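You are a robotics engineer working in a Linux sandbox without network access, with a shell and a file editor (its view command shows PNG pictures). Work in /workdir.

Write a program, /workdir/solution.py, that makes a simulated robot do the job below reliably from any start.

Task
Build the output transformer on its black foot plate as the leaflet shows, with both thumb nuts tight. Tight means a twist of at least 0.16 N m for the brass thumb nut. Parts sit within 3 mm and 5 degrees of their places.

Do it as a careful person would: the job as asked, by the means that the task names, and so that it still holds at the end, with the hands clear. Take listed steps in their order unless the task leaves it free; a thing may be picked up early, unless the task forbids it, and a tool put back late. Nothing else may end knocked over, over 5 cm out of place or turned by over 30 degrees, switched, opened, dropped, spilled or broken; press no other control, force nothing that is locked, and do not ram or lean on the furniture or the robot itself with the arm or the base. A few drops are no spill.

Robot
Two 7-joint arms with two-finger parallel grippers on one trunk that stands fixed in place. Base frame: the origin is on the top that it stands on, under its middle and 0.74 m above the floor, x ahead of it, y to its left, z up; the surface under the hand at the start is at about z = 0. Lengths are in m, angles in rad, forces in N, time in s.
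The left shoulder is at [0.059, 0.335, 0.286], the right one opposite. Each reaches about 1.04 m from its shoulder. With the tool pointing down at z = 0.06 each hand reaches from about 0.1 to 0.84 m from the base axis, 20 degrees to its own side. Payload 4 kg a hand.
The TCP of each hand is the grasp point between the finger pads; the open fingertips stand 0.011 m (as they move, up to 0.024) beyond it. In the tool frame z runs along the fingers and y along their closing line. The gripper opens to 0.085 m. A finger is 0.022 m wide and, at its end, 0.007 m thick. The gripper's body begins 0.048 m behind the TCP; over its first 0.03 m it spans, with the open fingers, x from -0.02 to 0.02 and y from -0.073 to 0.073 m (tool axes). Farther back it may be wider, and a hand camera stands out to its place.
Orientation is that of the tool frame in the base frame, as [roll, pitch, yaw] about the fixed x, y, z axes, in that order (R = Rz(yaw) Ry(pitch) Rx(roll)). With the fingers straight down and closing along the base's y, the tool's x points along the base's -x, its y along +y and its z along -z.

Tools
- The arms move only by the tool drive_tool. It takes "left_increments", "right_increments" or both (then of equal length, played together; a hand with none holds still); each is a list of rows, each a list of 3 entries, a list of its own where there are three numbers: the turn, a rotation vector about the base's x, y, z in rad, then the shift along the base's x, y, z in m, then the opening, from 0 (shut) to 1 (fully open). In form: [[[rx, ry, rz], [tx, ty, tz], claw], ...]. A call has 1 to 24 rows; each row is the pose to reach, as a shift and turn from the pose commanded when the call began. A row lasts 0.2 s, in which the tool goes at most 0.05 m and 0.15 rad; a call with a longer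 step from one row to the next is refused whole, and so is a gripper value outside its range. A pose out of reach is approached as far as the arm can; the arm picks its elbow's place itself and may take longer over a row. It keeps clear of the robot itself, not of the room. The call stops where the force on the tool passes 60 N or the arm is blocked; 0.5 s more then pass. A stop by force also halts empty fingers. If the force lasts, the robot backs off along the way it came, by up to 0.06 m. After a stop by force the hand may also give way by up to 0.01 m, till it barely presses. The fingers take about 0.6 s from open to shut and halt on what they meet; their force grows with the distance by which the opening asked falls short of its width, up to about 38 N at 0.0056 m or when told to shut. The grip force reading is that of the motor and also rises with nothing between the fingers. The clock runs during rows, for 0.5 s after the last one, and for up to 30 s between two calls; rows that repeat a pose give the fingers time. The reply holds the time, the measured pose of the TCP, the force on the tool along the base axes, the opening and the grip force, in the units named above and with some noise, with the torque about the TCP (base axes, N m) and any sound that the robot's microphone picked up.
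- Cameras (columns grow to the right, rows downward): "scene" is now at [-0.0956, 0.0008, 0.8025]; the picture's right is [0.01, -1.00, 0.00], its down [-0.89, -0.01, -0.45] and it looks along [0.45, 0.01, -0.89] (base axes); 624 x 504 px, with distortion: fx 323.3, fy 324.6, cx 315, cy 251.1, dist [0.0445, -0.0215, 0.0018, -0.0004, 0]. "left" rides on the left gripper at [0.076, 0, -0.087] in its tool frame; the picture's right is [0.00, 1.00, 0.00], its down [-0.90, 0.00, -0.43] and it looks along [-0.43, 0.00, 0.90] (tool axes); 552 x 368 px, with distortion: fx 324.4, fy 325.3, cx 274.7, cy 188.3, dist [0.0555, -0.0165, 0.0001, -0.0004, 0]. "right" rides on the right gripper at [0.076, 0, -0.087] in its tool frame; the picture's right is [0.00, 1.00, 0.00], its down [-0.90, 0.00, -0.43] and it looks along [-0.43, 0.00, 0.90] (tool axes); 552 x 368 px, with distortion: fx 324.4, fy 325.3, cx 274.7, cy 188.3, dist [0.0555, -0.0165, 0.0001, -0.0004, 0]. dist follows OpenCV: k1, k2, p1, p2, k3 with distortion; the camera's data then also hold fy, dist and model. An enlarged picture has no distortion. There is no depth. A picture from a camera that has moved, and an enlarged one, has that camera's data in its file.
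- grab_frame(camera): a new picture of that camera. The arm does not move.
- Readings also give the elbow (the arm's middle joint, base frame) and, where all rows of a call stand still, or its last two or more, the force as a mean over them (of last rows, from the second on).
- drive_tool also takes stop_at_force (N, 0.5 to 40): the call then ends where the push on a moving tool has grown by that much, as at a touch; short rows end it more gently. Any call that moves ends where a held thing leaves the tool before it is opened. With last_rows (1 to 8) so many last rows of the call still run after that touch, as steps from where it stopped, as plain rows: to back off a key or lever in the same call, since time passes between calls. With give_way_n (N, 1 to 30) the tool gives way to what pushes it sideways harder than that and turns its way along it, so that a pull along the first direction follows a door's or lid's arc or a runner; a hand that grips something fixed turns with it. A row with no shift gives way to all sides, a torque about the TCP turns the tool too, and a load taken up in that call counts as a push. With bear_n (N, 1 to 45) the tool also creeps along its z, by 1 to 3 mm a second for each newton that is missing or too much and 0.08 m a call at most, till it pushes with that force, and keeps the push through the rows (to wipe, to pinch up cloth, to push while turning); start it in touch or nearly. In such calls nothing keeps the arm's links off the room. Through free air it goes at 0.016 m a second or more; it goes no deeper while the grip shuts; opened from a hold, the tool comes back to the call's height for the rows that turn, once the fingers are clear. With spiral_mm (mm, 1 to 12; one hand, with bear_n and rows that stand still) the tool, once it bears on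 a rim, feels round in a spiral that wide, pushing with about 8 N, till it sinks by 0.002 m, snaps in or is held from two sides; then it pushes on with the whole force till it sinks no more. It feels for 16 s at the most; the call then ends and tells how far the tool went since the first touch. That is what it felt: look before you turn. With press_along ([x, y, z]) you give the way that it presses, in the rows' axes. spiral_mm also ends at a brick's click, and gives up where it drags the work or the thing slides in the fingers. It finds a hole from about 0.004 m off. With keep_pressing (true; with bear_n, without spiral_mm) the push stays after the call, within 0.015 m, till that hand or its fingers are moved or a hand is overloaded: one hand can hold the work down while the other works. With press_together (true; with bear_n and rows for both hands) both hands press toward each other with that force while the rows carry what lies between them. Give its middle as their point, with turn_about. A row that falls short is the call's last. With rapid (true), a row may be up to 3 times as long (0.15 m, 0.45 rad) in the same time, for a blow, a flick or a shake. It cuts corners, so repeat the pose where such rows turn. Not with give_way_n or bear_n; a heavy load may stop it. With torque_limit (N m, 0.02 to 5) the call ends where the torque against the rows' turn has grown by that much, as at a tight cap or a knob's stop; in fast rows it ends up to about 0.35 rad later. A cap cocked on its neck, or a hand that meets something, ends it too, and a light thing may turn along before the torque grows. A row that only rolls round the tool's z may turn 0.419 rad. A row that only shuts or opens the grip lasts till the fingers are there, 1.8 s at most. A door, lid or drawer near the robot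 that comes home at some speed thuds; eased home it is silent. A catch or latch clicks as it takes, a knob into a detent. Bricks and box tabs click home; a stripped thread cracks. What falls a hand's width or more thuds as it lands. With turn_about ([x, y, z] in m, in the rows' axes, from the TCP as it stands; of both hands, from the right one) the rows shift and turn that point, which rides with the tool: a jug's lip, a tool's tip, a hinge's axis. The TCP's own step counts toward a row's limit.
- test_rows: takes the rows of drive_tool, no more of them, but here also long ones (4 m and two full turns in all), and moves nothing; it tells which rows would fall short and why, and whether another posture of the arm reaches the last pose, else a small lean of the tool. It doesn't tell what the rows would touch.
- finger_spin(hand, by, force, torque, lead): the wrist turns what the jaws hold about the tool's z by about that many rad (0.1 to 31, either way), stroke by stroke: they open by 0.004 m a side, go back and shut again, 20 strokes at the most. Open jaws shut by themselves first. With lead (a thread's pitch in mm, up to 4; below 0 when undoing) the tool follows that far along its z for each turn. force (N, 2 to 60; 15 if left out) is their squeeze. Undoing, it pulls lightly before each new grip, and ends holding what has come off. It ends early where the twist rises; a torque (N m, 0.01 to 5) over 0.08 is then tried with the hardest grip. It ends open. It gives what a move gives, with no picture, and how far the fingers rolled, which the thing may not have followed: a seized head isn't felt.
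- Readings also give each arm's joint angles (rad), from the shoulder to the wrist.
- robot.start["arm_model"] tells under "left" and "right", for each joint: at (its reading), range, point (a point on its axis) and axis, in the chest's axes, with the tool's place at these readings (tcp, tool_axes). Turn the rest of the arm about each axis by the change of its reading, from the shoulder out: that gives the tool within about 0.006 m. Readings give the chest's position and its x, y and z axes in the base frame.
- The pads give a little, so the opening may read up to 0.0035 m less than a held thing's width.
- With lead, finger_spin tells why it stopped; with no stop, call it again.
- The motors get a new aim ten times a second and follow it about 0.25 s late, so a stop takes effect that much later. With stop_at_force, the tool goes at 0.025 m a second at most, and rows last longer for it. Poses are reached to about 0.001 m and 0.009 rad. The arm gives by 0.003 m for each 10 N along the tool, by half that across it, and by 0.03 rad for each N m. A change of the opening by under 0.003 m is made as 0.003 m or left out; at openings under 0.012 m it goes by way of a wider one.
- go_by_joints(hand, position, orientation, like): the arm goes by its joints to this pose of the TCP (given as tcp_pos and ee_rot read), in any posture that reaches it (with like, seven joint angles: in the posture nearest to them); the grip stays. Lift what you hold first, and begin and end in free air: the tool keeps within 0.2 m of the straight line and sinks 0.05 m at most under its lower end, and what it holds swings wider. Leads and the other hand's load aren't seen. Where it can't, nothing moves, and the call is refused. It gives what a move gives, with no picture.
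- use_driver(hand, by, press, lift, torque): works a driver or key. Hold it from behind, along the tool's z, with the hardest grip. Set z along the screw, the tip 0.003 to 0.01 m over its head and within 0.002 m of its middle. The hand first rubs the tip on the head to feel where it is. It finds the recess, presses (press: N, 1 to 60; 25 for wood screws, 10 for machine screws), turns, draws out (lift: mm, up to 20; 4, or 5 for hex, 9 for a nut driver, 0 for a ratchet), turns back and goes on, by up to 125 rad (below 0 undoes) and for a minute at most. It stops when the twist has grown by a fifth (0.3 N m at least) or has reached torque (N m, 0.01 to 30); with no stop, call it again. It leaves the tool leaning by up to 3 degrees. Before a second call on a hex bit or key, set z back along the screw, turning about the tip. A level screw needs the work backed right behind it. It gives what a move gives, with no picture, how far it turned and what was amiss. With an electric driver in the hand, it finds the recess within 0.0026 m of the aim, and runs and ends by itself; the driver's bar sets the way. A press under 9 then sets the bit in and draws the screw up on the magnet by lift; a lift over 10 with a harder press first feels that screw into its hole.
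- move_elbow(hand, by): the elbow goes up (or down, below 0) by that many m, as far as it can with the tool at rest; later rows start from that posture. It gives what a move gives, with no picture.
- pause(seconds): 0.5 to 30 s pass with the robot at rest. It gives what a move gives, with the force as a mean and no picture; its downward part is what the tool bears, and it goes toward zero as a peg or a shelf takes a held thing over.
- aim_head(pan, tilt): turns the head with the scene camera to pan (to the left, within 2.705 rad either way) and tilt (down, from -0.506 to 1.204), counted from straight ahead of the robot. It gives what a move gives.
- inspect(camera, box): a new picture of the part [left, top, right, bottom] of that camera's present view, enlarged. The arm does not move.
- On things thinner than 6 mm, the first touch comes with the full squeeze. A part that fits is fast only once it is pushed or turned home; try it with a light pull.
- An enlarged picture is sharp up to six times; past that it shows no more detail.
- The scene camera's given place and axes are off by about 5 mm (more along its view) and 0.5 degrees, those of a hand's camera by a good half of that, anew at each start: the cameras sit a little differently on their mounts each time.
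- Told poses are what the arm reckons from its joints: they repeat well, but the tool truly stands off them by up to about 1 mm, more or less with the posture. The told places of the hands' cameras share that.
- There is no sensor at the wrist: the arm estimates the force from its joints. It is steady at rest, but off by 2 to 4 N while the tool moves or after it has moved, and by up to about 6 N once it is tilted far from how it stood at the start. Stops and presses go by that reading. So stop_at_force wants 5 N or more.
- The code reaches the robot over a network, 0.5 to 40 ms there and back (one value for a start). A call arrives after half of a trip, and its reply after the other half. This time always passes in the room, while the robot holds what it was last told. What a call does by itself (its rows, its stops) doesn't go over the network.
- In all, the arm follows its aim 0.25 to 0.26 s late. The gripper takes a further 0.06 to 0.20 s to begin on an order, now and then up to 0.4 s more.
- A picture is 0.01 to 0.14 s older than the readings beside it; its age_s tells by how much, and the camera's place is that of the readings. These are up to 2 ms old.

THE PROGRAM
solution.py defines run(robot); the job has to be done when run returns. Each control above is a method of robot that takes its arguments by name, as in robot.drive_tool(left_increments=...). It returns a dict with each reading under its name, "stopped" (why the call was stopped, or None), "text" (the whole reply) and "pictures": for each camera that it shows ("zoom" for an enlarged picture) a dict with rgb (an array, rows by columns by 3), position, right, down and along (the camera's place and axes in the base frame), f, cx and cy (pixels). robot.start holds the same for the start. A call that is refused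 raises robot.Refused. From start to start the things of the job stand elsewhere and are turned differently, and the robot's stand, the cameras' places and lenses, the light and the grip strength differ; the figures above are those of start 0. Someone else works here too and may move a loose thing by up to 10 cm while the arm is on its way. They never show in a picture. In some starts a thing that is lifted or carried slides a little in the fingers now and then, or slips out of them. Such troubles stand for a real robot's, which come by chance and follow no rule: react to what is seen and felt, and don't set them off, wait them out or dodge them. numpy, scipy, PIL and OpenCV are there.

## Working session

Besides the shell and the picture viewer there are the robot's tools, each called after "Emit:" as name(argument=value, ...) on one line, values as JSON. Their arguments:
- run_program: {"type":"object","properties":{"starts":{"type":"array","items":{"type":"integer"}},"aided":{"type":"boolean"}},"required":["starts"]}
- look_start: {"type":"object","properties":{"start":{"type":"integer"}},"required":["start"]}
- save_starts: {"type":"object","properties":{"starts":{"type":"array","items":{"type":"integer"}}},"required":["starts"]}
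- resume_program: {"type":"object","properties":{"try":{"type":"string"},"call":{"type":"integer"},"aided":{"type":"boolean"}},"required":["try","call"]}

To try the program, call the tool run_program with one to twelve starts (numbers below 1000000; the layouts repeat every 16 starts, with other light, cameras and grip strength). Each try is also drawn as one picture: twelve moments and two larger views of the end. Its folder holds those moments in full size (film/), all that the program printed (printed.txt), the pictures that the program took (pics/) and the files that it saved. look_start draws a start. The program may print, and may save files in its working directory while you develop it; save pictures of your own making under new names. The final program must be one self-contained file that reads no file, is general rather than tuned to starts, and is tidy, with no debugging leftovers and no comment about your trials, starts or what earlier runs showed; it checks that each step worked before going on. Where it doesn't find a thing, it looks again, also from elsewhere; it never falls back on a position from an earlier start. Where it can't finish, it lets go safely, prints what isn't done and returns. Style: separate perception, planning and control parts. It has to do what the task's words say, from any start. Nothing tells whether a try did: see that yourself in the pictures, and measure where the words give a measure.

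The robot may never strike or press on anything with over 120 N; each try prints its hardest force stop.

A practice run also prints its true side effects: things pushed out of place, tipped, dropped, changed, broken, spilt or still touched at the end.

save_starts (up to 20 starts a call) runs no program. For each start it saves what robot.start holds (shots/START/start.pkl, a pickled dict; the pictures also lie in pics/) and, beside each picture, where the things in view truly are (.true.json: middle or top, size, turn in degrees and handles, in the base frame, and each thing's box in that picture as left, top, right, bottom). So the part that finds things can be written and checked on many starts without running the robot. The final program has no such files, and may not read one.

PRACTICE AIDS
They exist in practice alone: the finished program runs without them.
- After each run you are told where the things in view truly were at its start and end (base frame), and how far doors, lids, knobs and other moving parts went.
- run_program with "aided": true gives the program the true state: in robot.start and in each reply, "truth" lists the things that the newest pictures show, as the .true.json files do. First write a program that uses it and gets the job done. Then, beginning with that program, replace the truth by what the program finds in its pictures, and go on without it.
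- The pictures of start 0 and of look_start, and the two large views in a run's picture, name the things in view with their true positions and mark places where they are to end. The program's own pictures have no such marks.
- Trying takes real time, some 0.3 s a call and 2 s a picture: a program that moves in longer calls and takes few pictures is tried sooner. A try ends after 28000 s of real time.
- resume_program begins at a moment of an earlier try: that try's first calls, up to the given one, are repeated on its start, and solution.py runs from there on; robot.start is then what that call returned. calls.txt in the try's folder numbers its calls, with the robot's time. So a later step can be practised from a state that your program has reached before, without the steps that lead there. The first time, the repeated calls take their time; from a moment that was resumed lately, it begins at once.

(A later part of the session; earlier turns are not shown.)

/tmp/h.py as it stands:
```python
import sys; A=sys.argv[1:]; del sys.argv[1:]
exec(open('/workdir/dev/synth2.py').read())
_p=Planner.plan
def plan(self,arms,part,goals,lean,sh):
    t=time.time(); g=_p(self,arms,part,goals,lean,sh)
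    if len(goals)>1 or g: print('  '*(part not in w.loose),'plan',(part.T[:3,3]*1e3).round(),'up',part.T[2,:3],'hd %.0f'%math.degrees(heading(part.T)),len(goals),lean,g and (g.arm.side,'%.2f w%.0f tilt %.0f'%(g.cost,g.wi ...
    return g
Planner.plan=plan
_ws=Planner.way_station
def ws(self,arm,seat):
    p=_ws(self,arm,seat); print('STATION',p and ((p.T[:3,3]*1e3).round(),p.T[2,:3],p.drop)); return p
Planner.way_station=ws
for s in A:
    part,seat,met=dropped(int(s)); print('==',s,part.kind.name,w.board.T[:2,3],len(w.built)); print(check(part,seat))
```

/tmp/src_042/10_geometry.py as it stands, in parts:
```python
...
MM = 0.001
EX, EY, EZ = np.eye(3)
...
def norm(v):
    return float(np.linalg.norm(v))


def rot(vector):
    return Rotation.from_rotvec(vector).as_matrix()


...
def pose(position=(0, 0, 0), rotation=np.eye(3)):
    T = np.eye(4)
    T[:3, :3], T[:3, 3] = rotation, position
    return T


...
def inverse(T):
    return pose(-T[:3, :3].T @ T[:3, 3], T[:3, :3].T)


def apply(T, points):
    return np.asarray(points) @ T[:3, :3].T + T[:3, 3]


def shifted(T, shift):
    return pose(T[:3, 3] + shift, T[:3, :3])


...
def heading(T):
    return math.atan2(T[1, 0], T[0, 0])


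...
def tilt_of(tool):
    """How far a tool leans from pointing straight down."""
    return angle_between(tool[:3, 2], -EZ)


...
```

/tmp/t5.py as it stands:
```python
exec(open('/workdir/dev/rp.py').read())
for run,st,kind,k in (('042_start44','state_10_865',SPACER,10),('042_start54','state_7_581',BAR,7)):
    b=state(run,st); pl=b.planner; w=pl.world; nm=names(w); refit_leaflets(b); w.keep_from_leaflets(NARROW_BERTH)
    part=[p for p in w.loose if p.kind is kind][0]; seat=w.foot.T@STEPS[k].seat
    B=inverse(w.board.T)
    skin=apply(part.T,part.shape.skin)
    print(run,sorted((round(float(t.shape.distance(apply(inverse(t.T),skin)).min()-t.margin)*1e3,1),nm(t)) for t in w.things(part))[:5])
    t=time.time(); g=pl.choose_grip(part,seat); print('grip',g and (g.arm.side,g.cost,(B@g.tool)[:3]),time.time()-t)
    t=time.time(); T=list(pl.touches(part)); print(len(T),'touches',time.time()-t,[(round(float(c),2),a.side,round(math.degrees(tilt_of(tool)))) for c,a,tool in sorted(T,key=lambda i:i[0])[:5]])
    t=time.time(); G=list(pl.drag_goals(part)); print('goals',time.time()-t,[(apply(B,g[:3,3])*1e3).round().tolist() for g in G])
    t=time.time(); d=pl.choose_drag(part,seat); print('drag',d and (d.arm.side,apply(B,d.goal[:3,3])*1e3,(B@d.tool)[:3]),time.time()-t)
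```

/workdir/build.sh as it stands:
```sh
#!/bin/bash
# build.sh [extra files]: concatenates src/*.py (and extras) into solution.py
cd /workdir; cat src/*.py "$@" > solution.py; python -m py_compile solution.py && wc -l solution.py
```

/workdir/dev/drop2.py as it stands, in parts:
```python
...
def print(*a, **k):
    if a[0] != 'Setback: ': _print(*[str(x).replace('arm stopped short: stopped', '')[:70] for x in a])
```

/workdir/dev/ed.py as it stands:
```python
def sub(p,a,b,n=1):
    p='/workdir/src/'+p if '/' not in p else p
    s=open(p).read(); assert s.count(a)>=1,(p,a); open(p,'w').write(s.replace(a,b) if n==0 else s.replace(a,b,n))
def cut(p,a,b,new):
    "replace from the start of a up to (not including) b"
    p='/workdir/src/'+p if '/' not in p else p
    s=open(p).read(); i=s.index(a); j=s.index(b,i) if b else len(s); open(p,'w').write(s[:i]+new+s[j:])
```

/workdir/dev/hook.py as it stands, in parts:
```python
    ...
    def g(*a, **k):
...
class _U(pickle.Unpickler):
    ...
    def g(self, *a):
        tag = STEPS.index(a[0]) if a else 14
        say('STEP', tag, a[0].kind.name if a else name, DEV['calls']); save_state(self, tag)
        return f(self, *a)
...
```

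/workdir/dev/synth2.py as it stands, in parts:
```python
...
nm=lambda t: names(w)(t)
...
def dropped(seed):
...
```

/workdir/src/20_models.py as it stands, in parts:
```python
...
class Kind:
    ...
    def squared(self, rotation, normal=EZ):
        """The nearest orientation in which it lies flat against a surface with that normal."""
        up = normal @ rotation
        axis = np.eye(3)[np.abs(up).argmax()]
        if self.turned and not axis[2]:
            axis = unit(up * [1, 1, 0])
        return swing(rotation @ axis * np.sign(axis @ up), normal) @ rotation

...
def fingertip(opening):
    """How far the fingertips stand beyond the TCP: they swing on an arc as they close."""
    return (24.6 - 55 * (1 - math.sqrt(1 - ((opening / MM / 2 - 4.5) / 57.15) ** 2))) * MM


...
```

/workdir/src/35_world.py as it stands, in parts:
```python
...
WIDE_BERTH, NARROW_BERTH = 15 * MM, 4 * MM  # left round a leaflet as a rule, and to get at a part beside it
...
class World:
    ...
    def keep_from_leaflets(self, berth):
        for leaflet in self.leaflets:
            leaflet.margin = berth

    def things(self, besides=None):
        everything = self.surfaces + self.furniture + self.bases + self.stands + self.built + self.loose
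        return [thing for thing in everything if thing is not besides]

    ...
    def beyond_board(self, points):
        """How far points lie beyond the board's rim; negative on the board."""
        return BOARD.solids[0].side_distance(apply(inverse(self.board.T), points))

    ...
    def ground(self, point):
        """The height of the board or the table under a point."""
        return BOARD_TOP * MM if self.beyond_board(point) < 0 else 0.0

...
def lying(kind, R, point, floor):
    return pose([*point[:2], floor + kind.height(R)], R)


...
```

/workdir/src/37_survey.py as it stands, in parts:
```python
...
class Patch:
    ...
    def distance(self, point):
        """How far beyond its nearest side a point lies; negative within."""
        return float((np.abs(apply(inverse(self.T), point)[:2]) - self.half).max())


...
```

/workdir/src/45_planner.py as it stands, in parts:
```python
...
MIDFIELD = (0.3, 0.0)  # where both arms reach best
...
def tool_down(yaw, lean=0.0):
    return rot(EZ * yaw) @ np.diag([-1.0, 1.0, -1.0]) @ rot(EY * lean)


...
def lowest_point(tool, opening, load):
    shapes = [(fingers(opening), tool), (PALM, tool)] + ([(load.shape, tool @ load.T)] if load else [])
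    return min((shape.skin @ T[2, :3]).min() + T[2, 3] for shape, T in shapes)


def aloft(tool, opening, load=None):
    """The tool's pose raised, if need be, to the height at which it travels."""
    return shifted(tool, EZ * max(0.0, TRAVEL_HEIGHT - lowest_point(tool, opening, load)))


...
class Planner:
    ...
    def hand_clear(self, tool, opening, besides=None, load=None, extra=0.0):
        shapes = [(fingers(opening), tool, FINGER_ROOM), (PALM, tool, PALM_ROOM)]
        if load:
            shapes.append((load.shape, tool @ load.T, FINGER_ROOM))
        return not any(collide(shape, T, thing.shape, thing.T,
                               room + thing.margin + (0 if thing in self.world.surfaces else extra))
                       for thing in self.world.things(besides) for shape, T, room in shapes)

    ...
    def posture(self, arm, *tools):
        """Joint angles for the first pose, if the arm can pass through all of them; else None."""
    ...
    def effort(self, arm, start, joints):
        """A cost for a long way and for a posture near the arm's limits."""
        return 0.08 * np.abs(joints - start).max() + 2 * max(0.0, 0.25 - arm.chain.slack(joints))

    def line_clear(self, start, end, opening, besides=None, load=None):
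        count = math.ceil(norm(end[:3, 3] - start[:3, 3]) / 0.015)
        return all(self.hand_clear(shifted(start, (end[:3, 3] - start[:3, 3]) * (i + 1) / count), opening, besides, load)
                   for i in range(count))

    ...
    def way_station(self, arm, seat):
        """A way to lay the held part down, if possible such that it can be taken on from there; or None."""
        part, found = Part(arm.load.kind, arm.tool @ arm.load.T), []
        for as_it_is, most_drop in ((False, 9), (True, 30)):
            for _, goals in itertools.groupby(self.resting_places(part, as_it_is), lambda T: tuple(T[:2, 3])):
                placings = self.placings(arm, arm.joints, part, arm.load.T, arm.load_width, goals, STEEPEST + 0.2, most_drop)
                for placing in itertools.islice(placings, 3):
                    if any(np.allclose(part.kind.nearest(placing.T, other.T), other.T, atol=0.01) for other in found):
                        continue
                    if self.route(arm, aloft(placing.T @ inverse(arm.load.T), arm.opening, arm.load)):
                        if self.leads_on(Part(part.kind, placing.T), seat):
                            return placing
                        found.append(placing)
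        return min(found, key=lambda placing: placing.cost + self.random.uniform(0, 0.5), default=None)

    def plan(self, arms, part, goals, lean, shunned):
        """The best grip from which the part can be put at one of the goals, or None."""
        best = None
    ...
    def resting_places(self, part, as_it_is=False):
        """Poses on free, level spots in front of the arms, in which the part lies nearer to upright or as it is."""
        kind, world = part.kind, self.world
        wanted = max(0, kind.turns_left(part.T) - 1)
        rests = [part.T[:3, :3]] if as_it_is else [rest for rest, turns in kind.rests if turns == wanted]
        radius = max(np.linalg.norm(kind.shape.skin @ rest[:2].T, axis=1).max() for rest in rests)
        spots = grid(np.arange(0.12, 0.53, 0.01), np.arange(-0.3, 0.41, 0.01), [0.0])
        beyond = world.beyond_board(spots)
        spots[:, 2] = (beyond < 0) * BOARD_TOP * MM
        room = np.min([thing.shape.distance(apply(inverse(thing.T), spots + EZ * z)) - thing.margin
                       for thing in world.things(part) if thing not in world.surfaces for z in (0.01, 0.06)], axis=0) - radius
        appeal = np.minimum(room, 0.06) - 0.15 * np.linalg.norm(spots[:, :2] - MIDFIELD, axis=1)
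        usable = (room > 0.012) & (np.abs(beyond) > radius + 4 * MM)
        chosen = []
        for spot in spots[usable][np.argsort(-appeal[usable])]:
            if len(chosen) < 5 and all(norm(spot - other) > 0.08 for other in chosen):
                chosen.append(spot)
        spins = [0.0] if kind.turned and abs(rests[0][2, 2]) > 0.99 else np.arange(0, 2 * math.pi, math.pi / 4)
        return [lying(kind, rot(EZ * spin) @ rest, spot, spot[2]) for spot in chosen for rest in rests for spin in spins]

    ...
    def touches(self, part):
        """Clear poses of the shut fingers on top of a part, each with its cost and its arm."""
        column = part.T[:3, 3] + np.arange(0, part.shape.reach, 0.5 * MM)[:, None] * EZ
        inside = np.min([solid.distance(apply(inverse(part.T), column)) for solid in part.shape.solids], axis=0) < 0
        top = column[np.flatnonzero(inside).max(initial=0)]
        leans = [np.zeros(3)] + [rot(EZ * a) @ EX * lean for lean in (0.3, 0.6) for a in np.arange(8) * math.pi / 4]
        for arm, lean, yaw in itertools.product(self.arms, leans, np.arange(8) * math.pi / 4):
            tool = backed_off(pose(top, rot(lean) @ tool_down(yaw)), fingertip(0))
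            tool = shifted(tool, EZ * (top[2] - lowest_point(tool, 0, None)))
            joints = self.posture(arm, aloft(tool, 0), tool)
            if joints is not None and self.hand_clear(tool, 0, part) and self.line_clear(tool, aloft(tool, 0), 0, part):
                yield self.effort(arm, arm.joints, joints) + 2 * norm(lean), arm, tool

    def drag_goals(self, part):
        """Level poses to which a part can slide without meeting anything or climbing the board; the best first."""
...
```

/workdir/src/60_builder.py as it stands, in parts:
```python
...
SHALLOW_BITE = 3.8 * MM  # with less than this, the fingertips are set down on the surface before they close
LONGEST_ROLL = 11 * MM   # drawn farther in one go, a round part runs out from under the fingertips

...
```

```bash
cd /workdir && pkill -f synth2; python - <<'E'
exec(open('dev/ed.py').read())
sub('45_planner.py','''                        found.append(placing)
        return min(found, key=lambda placing: placing.cost + self.random.uniform(0, 0.5), default=None)
''','''                        found.append(placing)
            if found:
                return min(found, key=lambda placing: placing.cost + self.random.uniform(0, 0.5))
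        return None
''')
E
cat > /tmp/h2.py <<'E'
import sys; A=sys.argv[1:]; del sys.argv[1:]
exec(open('/workdir/dev/synth2.py').read())
for s in A:
    part,seat,met=dropped(int(s)); w.keep_from_leaflets(NARROW_BERTH); B=inverse(w.board.T)
    skin=apply(part.T,part.shape.skin)
    print(s,w.board.T[:2,3],(B@part.T)[:3],sorted((round(float(t.shape.distance(apply(inverse(t.T),skin)).min()-t.margin)*1e3,1),nm(t)) for t in w.things(part))[:5])
    T=list(pl.touches(part)); print(len(T),'touches',[(round(float(c),2),a.side,round(math.degrees(tilt_of(tool)))) for c,a,tool in sorted(T,key=lambda i:i[0])[:5]])
    G=list(pl.drag_goals(part)); print('goals',[(apply(B,g[:3,3])*1e3).round().tolist() for g in G])
E
export OMP_NUM_THREADS=1 OPENBLAS_NUM_THREADS=1; (timeout 560 python /tmp/h.py 94 > /tmp/s0.txt 2>&1 &); python /tmp/h2.py 50 107 11 237;  timeout 500 python /tmp/h.py 83 2>&1 | cut -c1-170| tail -40; sleep 60; cut -c1-170 /tmp/s0.txt | grep -v "None 0\." | head -70
```

```text
50 [0.36 0.14] [[ 0.83 -0.    0.56 -0.15]
 [ 0.56  0.   -0.83  0.15]
 [ 0.    1.    0.    0.01]] [(-3.6, 'leaflet'), (0.0, 'table'), (3.6, 'board'), (62.0, 'stand'), (114.8, 'thumb nut')]
36 touches [(0.65, 'left', 17), (0.65, 'left', 17), (0.65, 'left', 17), (0.66, 'left', 17), (0.66, 'left', 17)]
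goals []
107 [0.31 0.1 ] [[ 0.99 -0.    0.16 -0.23]
 [ 0.16  0.   -0.99  0.21]
 [ 0.    1.    0.    0.01]] [(-3.5, 'leaflet'), (0.0, 'table'), (64.4, 'board'), (146.7, 'leaflet'), (146.7, 'stand')]
0 touches []
goals [[-253.0, 148.0, 12.0], [-261.0, 178.0, 12.0], [-266.0, 213.0, 12.0], [-282.0, 157.0, 12.0], [-261.0, 249.0, 12.0], [-291.0, 186.0, 12.0], [-296.0, 213.0, 12.0], [-291.0, 240.0, 12.0], [-318.0, 175.0, 12.0], [-237.0, 185.0, 12.0], [-282.0, 270.0, 12.0], [-260.0, 296.0, 12.0], [-326.0, 213.0, 12.0], [-318.0, 251.0, 12.0], [-237.0, 241.0, 12.0], [-346.0, 163.0, 12.0], [-304.0, 291.0, 12.0], [-272.0, 324.0, 12.0], [-346.0, 263.0, 12.0], [-283.0, 352.0, 12.0], [-325.0, 312.0, 12.0], [-356.0, 213.0, 12.0], [-295.0, 379.0, 12.0], [-346.0, 333.0, 12.0], [-306.0, 407.0, 12.0], [-367.0, 355.0, 12.0], [-374.0, 274.0, 12.0], [-420.0, 294.0, 12.0], [-374.0, 152.0, 12.0], [-318.0, 435.0, 12.0], [-389.0, 376.0, 12.0], [-448.0, 305.0, 12.0], [-410.0, 397.0, 12.0]]
11 [ 0.31 -0.06] [[ 0.96  0.   -0.28  0.38]
 [-0.28  0.   -0.96 -0.12]
 [ 0.    1.    0.    0.01]] [(0.0, 'table'), (1.0, 'clutter'), (56.1, 'board'), (82.1, 'stand'), (88.2, 'base')]
0 touches []
goals [[329.0, -99.0, 7.0], [326.0, -69.0, 7.0], [320.0, -141.0, 7.0], [345.0, -118.0, 7.0], [344.0, -44.0, 7.0], [333.0, -17.0, 7.0], [347.0, -146.0, 7.0], [321.0, 11.0, 7.0], [356.0, -72.0, 7.0], [326.0, -168.0, 7.0], [352.0, -174.0, 7.0], [375.0, -88.0, 7.0], [375.0, -148.0, 7.0], [375.0, -48.0, 7.0], [341.0, -201.0, 7.0], [375.0, -18.0, 7.0], [375.0, 12.0, 7.0], [375.0, -188.0, 7.0], [375.0, 42.0, 7.0], [375.0, -218.0, 7.0], [375.0, 72.0, 7.0], [375.0, 102.0, 7.0], [375.0, -248.0, 7.0], [375.0, 132.0, 7.0], [375.0, -278.0, 7.0], [375.0, -308.0, 7.0], [375.0, -338.0, 7.0], [375.0, -368.0, 7.0]]
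237 [0.36 0.04] [[-0.42 -0.91  0.   -0.35]
 [ 0.91 -0.42  0.   -0.26]
 [ 0.    0.    1.    0.01]] [(-0.3, 'base'), (0.0, 'table'), (109.4, 'clutter'), (119.0, 'board'), (306.8, 'foot')]
0 touches []
goals [[-234.0, -147.0, 8.0], [-255.0, -169.0, 8.0], [-276.0, -190.0, 8.0], [-301.0, -150.0, 8.0], [-312.0, -177.0, 8.0], [-324.0, -205.0, 8.0], [-347.0, -190.0, 8.0], [-347.0, -220.0, 8.0], [-297.0, -211.0, 8.0], [-368.0, -239.0, 8.0], [-370.0, -205.0, 8.0], [-347.0, -160.0, 8.0], [-387.0, -260.0, 8.0], [-347.0, -50.0, 8.0], [-347.0, -130.0, 8.0], [-396.0, -211.0, 8.0], [-347.0, -100.0, 8.0], [-402.0, -237.0, 8.0], [-347.0, -20.0, 8.0], [-381.0, -177.0, 8.0], [-389.0, -303.0, 8.0], [-418.0, -190.0, 8.0], [-417.0, -260.0, 8.0], [-412.0, -287.0, 8.0], [-430.0, -226.0, 8.0], [-319.0, -232.0, 8.0], [-381.0, -344.0, 8.0], [-410.0, -324.0, 8.0], [-368.0, -282.0, 8.0], [-447.0, -260.0, 8.0], [-439.0, -299.0, 8.0], [-393.0, -371.0, 8.0], [-432.0, -345.0, 8.0], [-458.0, -215.0, 8.0], [-404.0, -399.0, 8.0], [-439.0, -169.0, 8.0], [-416.0, -427.0, 8.0], [-453.0, -367.0, 8.0], [-427.0, -454.0, 8.0], [-467.0, -310.0, 8.0], [-439.0, -482.0, 8.0], [-477.0, -260.0, 8.0], [-474.0, -388.0, 8.0]]
== 83 thumb nut [ 0.36 -0.01] 13
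 plan [208.  57.   7.] up [ 0.  0. -1.] hd -147 40 1.1 None 1.2s
 plan [208.  57.   7.] up [ 0.  0. -1.] hd -147 5 1.1 ('right', '0.58 w23 tilt 0', 'z', array([-0.,  0., -1.]), 'in part', array([-0., -0.,  1.])) 3.1s
   plan [180.  60.   7.] up [-0.  0. -1.] hd -162 40 1.1 ('left', '6.55 w23 tilt 45', 'z', array([ 0.  ,  0.71, -0.71]), 'in part', array([-0.22,  0.67,  0.71])) 4.3s
STATION (array([180.,  60.,   7.]), array([-0.,  0., -1.]), np.float64(0.0))
 plan [180.  60.   7.] up [-0.  0. -1.] hd -162 40 1.1 ('left', '6.55 w23 tilt 45', 'z', array([ 0.  ,  0.71, -0.71]), 'in part', array([-0.22,  0.67,  0.71])) 4.3s
   plan [300. 160.  21.] up [ 0.5  -0.87  0.  ] hd 135 5 1.1 None 0.4s
   plan [300. 160.  21.] up [ 0.5  -0.87  0.  ] hd 90 5 1.1 None 0.3s
   plan [300. 160.  21.] up [ 0.5  -0.87  0.  ] hd 180 5 1.1 None 0.8s
   plan [ 310. -170.   21.] up [ 0.26 -0.97  0.  ] hd 90 5 1.1 None 1.2s
STATION (array([300., 160.,  21.]), array([ 0.5 , -0.87,  0.  ]), np.float64(0.009000000000000001))
 plan [300. 160.  21.] up [ 0.5  -0.87  0.  ] hd 135 5 1.1 None 0.4s
 plan [300. 160.  21.] up [ 0.5  -0.87  0.  ] hd 135 40 1.1 ('right', '0.12 w23 tilt 0', 'z', array([-0., -0., -1.]), 'in part', array([-0.5 ,  0.87, -0.  ])) 0.3s
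   plan [180.  70.  12.] up [ 0.5  -0.87  0.  ] hd 135 5 1.1 None 0.3s
   plan [180.  70.  12.] up [ 0.5  -0.87  0.  ] hd 180 5 1.1 ('left', '6.03 w23 tilt 45', 'z', array([ 0.  ,  0.71, -0.71]), 'in part', array([-0.35,  0.61, -0.71])) 1.3s
STATION (array([180.,  70.,  12.]), array([ 0.5 , -0.87,  0.  ]), np.float64(0.0))
 plan [180.  70.  12.] up [ 0.5  -0.87  0.  ] hd 180 5 1.1 ('left', '6.03 w23 tilt 45', 'z', array([ 0.  ,  0.71, -0.71]), 'in part', array([-0.35,  0.61, -0.71])) 1.3s
   plan [250. 150.  16.] up [0. 0. 1.] hd 75 1 0.05 ('right', '0.12 w23 tilt 0', 'z', array([-0.,  0., -1.]), 'in part', array([-0.,  0., -1.])) 0.2s
STATION (array([250., 150.,  16.]), array([0., 0., 1.]), np.float64(0.004))
 plan [250. 150.  16.] up [0. 0. 1.] hd 75 1 0.05 ('right', '0.12 w23 tilt 0', 'z', array([-0.,  0., -1.]), 'in part', array([-0.,  0., -1.])) 0.2s
['lay', 'lay', 'lay', 'lay']
== 94 thumb nut [ 0.31 -0.01] 13
 plan [  70. -215.    7.] up [ 0.  0. -1.] hd -139 40 1.1 ('left', '6.07 w23 tilt 53', 'z', array([-0.77, -0.21, -0.61]), 'in part', array([0.71, 0.35, 0.61])) 10.9s
STATION (array([ 300., -160.,   21.]), array([-0.87, -0.5 ,  0.  ]), np.float64(0.006))
 plan [ 300. -160.   21.] up [-0.87 -0.5   0.  ] hd 135 40 1.1 ('right', '0.13 w23 tilt 0', 'z', array([-0., -0., -1.]), 'in part', array([ 0.87,  0.5 , -0.  ])) 0.3s
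   plan [300. 150.  21.] up [-0.87 -0.5   0.  ] hd -180 5 1.1 ('left', '8.44 w23 tilt 30', 'z', array([ 0.  ,  0.5 , -0.87]), 'in part', array([ 0.75,  0.43, -0.5 ])) 4.3
STATION (array([300., 150.,  21.]), array([-0.87, -0.5 ,  0.  ]), np.float64(0.0))
 plan [300. 150.  21.] up [-0.87 -0.5   0.  ] hd -180 5 1.1 ('left', '8.44 w23 tilt 30', 'z', array([ 0.  ,  0.5 , -0.87]), 'in part', array([ 0.75,  0.43, -0.5 ])) 4.3s
   plan [300. 150.  16.] up [0. 0. 1.] hd 180 1 0.05 ('left', '0.11 w23 tilt 0', 'z', array([-0.,  0., -1.]), 'in part', array([ 0.,  0., -1.])) 0.2s
STATION (array([300., 150.,  16.]), array([0., 0., 1.]), np.float64(0.006))
 plan [300. 150.  16.] up [0. 0. 1.] hd 180 1 0.05 ('left', '0.09 w23 tilt 0', 'z', array([-0.,  0., -1.]), 'in part', array([ 0.,  0., -1.])) 0.1s
['lay', 'lay', 'lay']
```

```bash
cd /workdir && python - <<'E'
exec(open('dev/ed.py').read())
cut('45_planner.py','''        leans = [np.zeros(3)] + [rot''','''        chosen = []
        for _, T in sorted(goals''','''        manners = [(np.zeros(3), x * MM) for x in (0, -6, 6)]
        manners += [(rot(EZ * a) @ EX * lean, 0.0) for lean in (0.3, 0.6) for a in np.arange(8) * math.pi / 4]
        for arm, (lean, offset), yaw in itertools.product(self.arms, manners, np.arange(8) * math.pi / 4):
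            tool = pose(top, rot(lean) @ tool_down(yaw)) @ pose([offset, 0, -fingertip(0)])
            tool = shifted(tool, EZ * (top[2] - lowest_point(tool, 0, None)))
            joints = self.posture(arm, aloft(tool, 0), tool)
            if joints is not None and self.hand_clear(tool, 0, part) and self.line_clear(tool, aloft(tool, 0), 0, part):
                yield self.effort(arm, arm.joints, joints) + 2 * norm(lean) + 80 * abs(offset), arm, tool

    def drag_goals(self, part):
        """Level poses to which a part can slide without pushing anything or climbing the board; the best first."""
        world, R, goals = self.world, part.kind.squared(part.T[:3, :3]), []
        others = [thing for thing in world.things(part) if thing not in world.surfaces]

        def level_at(point):
            T = lying(part.kind, R, point, world.ground(point))
            skin = apply(T, part.shape.skin)
            rooms = [thing.shape.distance(apply(inverse(thing.T), skin)).min() - thing.margin for thing in others]
            return T, np.array(rooms), world.beyond_board(skin)

        least = np.minimum(0.0, level_at(part.T[:3, 3])[1] - 1.5 * MM)
        from_board = world.beyond_board(apply(part.T, part.shape.skin)).min() < -1.5 * MM
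        for bearing in heading(world.board.T) + np.arange(16) * math.pi / 8:
            for distance in np.arange(0.01, 0.27, 0.01):
                T, rooms, beyond = level_at(part.T[:3, 3] + rot(EZ * bearing) @ EX * distance)
                if (rooms < np.minimum(least, distance / 4 - 8 * MM)).any() or (beyond.min() < -1.5 * MM and not from_board):
                    break
                if distance > 0.025 and (beyond.min() > -1.5 * MM or beyond.max() < -3 * MM):
                    goals.append((min(rooms.min(), 0.03) - 0.2 * norm(T[:2, 3] - MIDFIELD) - 0.1 * distance, T))
''')
sub('60_builder.py','LONGEST_ROLL = 11 * MM ','LONGEST_ROLL = 10 * MM ')
E
export OMP_NUM_THREADS=1 OPENBLAS_NUM_THREADS=1; for s in 50 107 11 237; do python dev/synth2.py $s $((s+1)); done; python /tmp/t5.py | cut -c1-200
```

```text
50 spacer at [-151.  154.    7.] tilt 90 leaflet drag lay lay 25s
107 thumb_nut at [-226.  213.   12.] tilt 90 leaflet NOGRIP 4s
11 spacer at [ 375. -118.    7.] tilt 90 clutter NOGRIP 4s
237 spacer at [-347. -260.    8.] tilt 0 None NOGRIP 6s
042_start44 [(-0.0, 'table'), (4.4, 'thumb nut'), (6.2, 'leaflet'), (10.1, 'board'), (57.6, 'terminal board')]
grip None 4.081506729125977
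44 touches 1.3785617351531982 [(0.21, 'right', 0), (0.36, 'left', 0), (0.62, 'left', 17), (0.63, 'left', 17), (0.65, 'left', 17)]
goals 0.11034560203552246 [[254.0, 158.0, 7.0], [172.0, 147.0, 7.0], [284.0, 158.0, 7.0], [314.0, 158.0, 7.0], [194.0, 158.0, 7.0], [224.0, 158.0, 7.0], [344.0, 158.0, 7.0], [374.0, 158.0, 7.0]]
drag ('right', array([254.35, 158.26,   6.73]), array([[-0.  , -1.  , -0.  ,  0.14],
       [-1.  ,  0.  , -0.  ,  0.16],
       [ 0.  ,  0.  , -1.  ,  0.04]])) 3.834927797317505
042_start54 [(-1.6, 'leaflet'), (-0.1, 'table'), (26.3, 'board'), (74.1, 'clamp'), (82.3, 'stand')]
grip None 2.3411452770233154
61 touches 1.1939442157745361 [(0.61, 'left', 17), (0.62, 'left', 17), (0.64, 'left', 17), (0.65, 'left', 17), (0.65, 'left', 17)]
goals 0.18419790267944336 [[-96.0, 147.0, 12.0], [-150.0, 146.0, 12.0], [-124.0, 158.0, 12.0], [-182.0, 152.0, 12.0], [-226.0, 147.0, 12.0], [-61.0, 174.0, 12.0], [-31.0, 174.0, 12.0], [-91.0, 174.0, 
drag ('left', array([-96.45, 146.81,  11.94]), array([[-0.68,  0.71, -0.21, -0.16],
       [ 0.68,  0.71,  0.21,  0.17],
       [ 0.29,  0.  , -0.96,  0.05]])) 3.593331813812256
```

```bash
cd /workdir && cp -r src /tmp/src_043 && cat > dev/res.py <<'E'
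RESUME=['/workdir/runs/042_start44/state_10_701.pkl','/workdir/runs/042_start54/state_7_404.pkl']
_load_state=load_state
def load_state(robot,path):
    b=_load_state(robot,path); eye=np.array([-0.09,0,0.8])
    for l in b.world.leaflets:
        if l.T[2,3]>0.011: l.T=pose(eye+(l.T[:3,3]-eye)*(0.8-0.0055)/(0.8-l.T[2,3]),l.T[:3,:3]); l.margin=WIDE_BERTH
    return b
E
./build.sh dev/hook.py dev/res.py; python -c "import ast;ast.parse(open('solution.py').read())"
```

```text
2681 solution.py
```

Emit:
resume_program(try="042_start44", call=701)

```text
start 44: the program ran to its end; ended at 2683 s after 622 calls; force stops 0; side effects: none; picture: runs/043_start44/film.png
truly, at the start (base frame, m): three-legged core middle [0.208, 0.37, 0.037], turned 89.0 degrees; insulating washer middle [0.225, -0.067, 0.024], turned -90.0 degrees; red coil middle [0.467, 0.505, 0.011], turned -20.0 degrees; insulating washer middle [0.31, -0.067, 0.024], turned -90.0 degrees; yellow coil middle [0.348, 0.527, 0.011], turned 34.0 degrees; insulating washer middle [0.395, -0.067, 0.024], turned -90.0 degrees; red coil middle [0.421, 0.403, 0.015], turned -96.0 degrees; core bar middle [0.3, 0.355, 0.016], turned -90.0 degrees; steel clamp middle [0.385, 0.285, 0.022], turned -90.0 degrees; ceramic spacer middle [0.337, 0.006, 0.017], turned 162.0 degrees; ceramic spacer middle [0.392, -0.007, 0.017], turned -155.0 degrees; brown terminal board middle [0.385, 0.105, 0.028], turned -90.0 degrees; brass thumb nut middle [0.465, 0.074, 0.007], turned -5.0 degrees; brass thumb nut middle [0.179, 0.294, 0.016], turned -9.0 degrees; power supply leaflet middle [0.529, 0.795, 0.133], turned -90.0 degrees; transformer leaflet middle [0.585, 0.195, 0.133], turned -90.0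 degrees
truly, at the end (base frame, m): three-legged core middle [0.25, 0.194, 0.043], turned 89.0 degrees; red coil middle [0.25, 0.195, 0.064], turned -91.0 degrees; yellow coil middle [0.25, 0.194, 0.05], turned -91.0 degrees; red coil middle [0.25, 0.194, 0.037], turned -91.0 degrees; steel clamp middle [0.249, 0.194, 0.084], turned -91.0 degrees; ceramic spacer middle [0.248, 0.137, 0.097], turned 126.0 degrees; brown terminal board middle [0.249, 0.195, 0.109], turned -90.0 degrees; brass thumb nut middle [0.249, 0.136, 0.116], turned -12.0 degrees; brass thumb nut middle [0.25, 0.252, 0.115], turned -65.0 degrees
Setback: the right arm stopped short: stopped (right hand): the held thing left the tool; the commanded pose i
Setback: the left arm stopped short: stopped (left hand): the held thing left the tool; the commanded pose is 
Setback: the thumb nut isn't where it was seen
Setback: the thumb nut isn't where it was seen
Setback: the thumb nut isn't where it was seen
Setback: the thumb nut isn't where it was seen
real 1557 s, 303 MB
```

Emit:
resume_program(try="042_start54", call=404)

```text
start 54: the program ran to its end; ended at 661 s after 43 calls; force stops 0; side effects: none; picture: runs/044_start54/film.png
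truly, at the start (base frame, m): three-legged core middle [0.186, -0.008, 0.033], turned -132.0 degrees; insulating washer middle [0.275, -0.167, 0.024], turned -90.0 degrees; red coil middle [0.251, 0.368, 0.015], turned 111.0 degrees; insulating washer middle [0.36, -0.167, 0.024], turned -90.0 degrees; yellow coil middle [0.402, 0.422, 0.011], turned -101.0 degrees; insulating washer middle [0.445, -0.167, 0.024], turned -90.0 degrees; red coil middle [0.475, 0.359, 0.015], turned -111.0 degrees; core bar middle [0.496, 0.255, 0.016], turned 75.0 degrees; steel clamp middle [0.435, 0.185, 0.022], turned -90.0 degrees; ceramic spacer middle [0.299, -0.253, 0.008], turned -168.0 degrees; ceramic spacer middle [0.56, -0.176, 0.008], turned -82.0 degrees; brown terminal board middle [0.435, 0.005, 0.028], turned -90.0 degrees; brass thumb nut middle [0.493, -0.074, 0.016], turned 128.0 degrees; brass thumb nut middle [0.169, 0.169, 0.007], turned 175.0 degrees; transformer leaflet middle [0.637, 0.079, 0.133], turned -90.0 degrees; transformer kit board middle [0.36, 0.095, 0.012], turned -90.0 degrees
truly, at the end (base frame, m): three-legged core middle [0.3, 0.095, 0.043], turned -90.0 degrees; red coil middle [0.301, 0.096, 0.037], turned 90.0 degrees; yellow coil middle [0.301, 0.095, 0.05], turned -90.0 degrees; insulating washer middle [0.3, 0.095, 0.043], turned -89.0 degrees; red coil middle [0.3, 0.095, 0.064], turned -90.0 degrees; core bar middle [0.534, 0.256, 0.012], turned 90.0 degrees; steel clamp middle [0.435, 0.185, 0.022], turned -90.0 degrees; ceramic spacer middle [0.299, -0.253, 0.008], turned -168.0 degrees; ceramic spacer middle [0.56, -0.176, 0.008], turned -82.0 degrees; brown terminal board middle [0.435, 0.005, 0.028], turned -90.0 degrees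; brass thumb nut middle [0.493, -0.074, 0.016], turned 128.0 degrees; brass thumb nut middle [0.169, 0.169, 0.007], turned 175.0 degrees
Setback: there is no way to grip the core bar
Setback: there is no way to grip the core bar
Setback: there is no way to grip the core bar
Setback: there is no way to grip the core bar
Setback: there is no way to grip the core bar
Setback: there is no way to grip the core bar
Setback: there is no way to grip the core bar
Setback: there is no way to grip the core bar
Setback: there is no way to grip the core bar
Setback: there is no way to grip the core bar
Setback: there is no way to grip the core bar
Setback: there is no way to grip the core bar
Setback: there is no way to grip the core bar
Setback: there is no way to grip the core bar
Setback: there is no way to grip the core bar
Setback: there is no way to grip the core bar
Setback: there is no way to grip the core bar
Setback: there is no way to grip the core bar
Setback: there is no way to grip the core bar
Setback: there is no way to grip the core bar
Setback: there is no way to grip the core bar
Setback: there is no way to grip the core bar
Setback: there is no way to grip the core bar
Setback: there is no way to grip the core bar
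gave up too many attempts have failed
real 260 s, 251 MB
```

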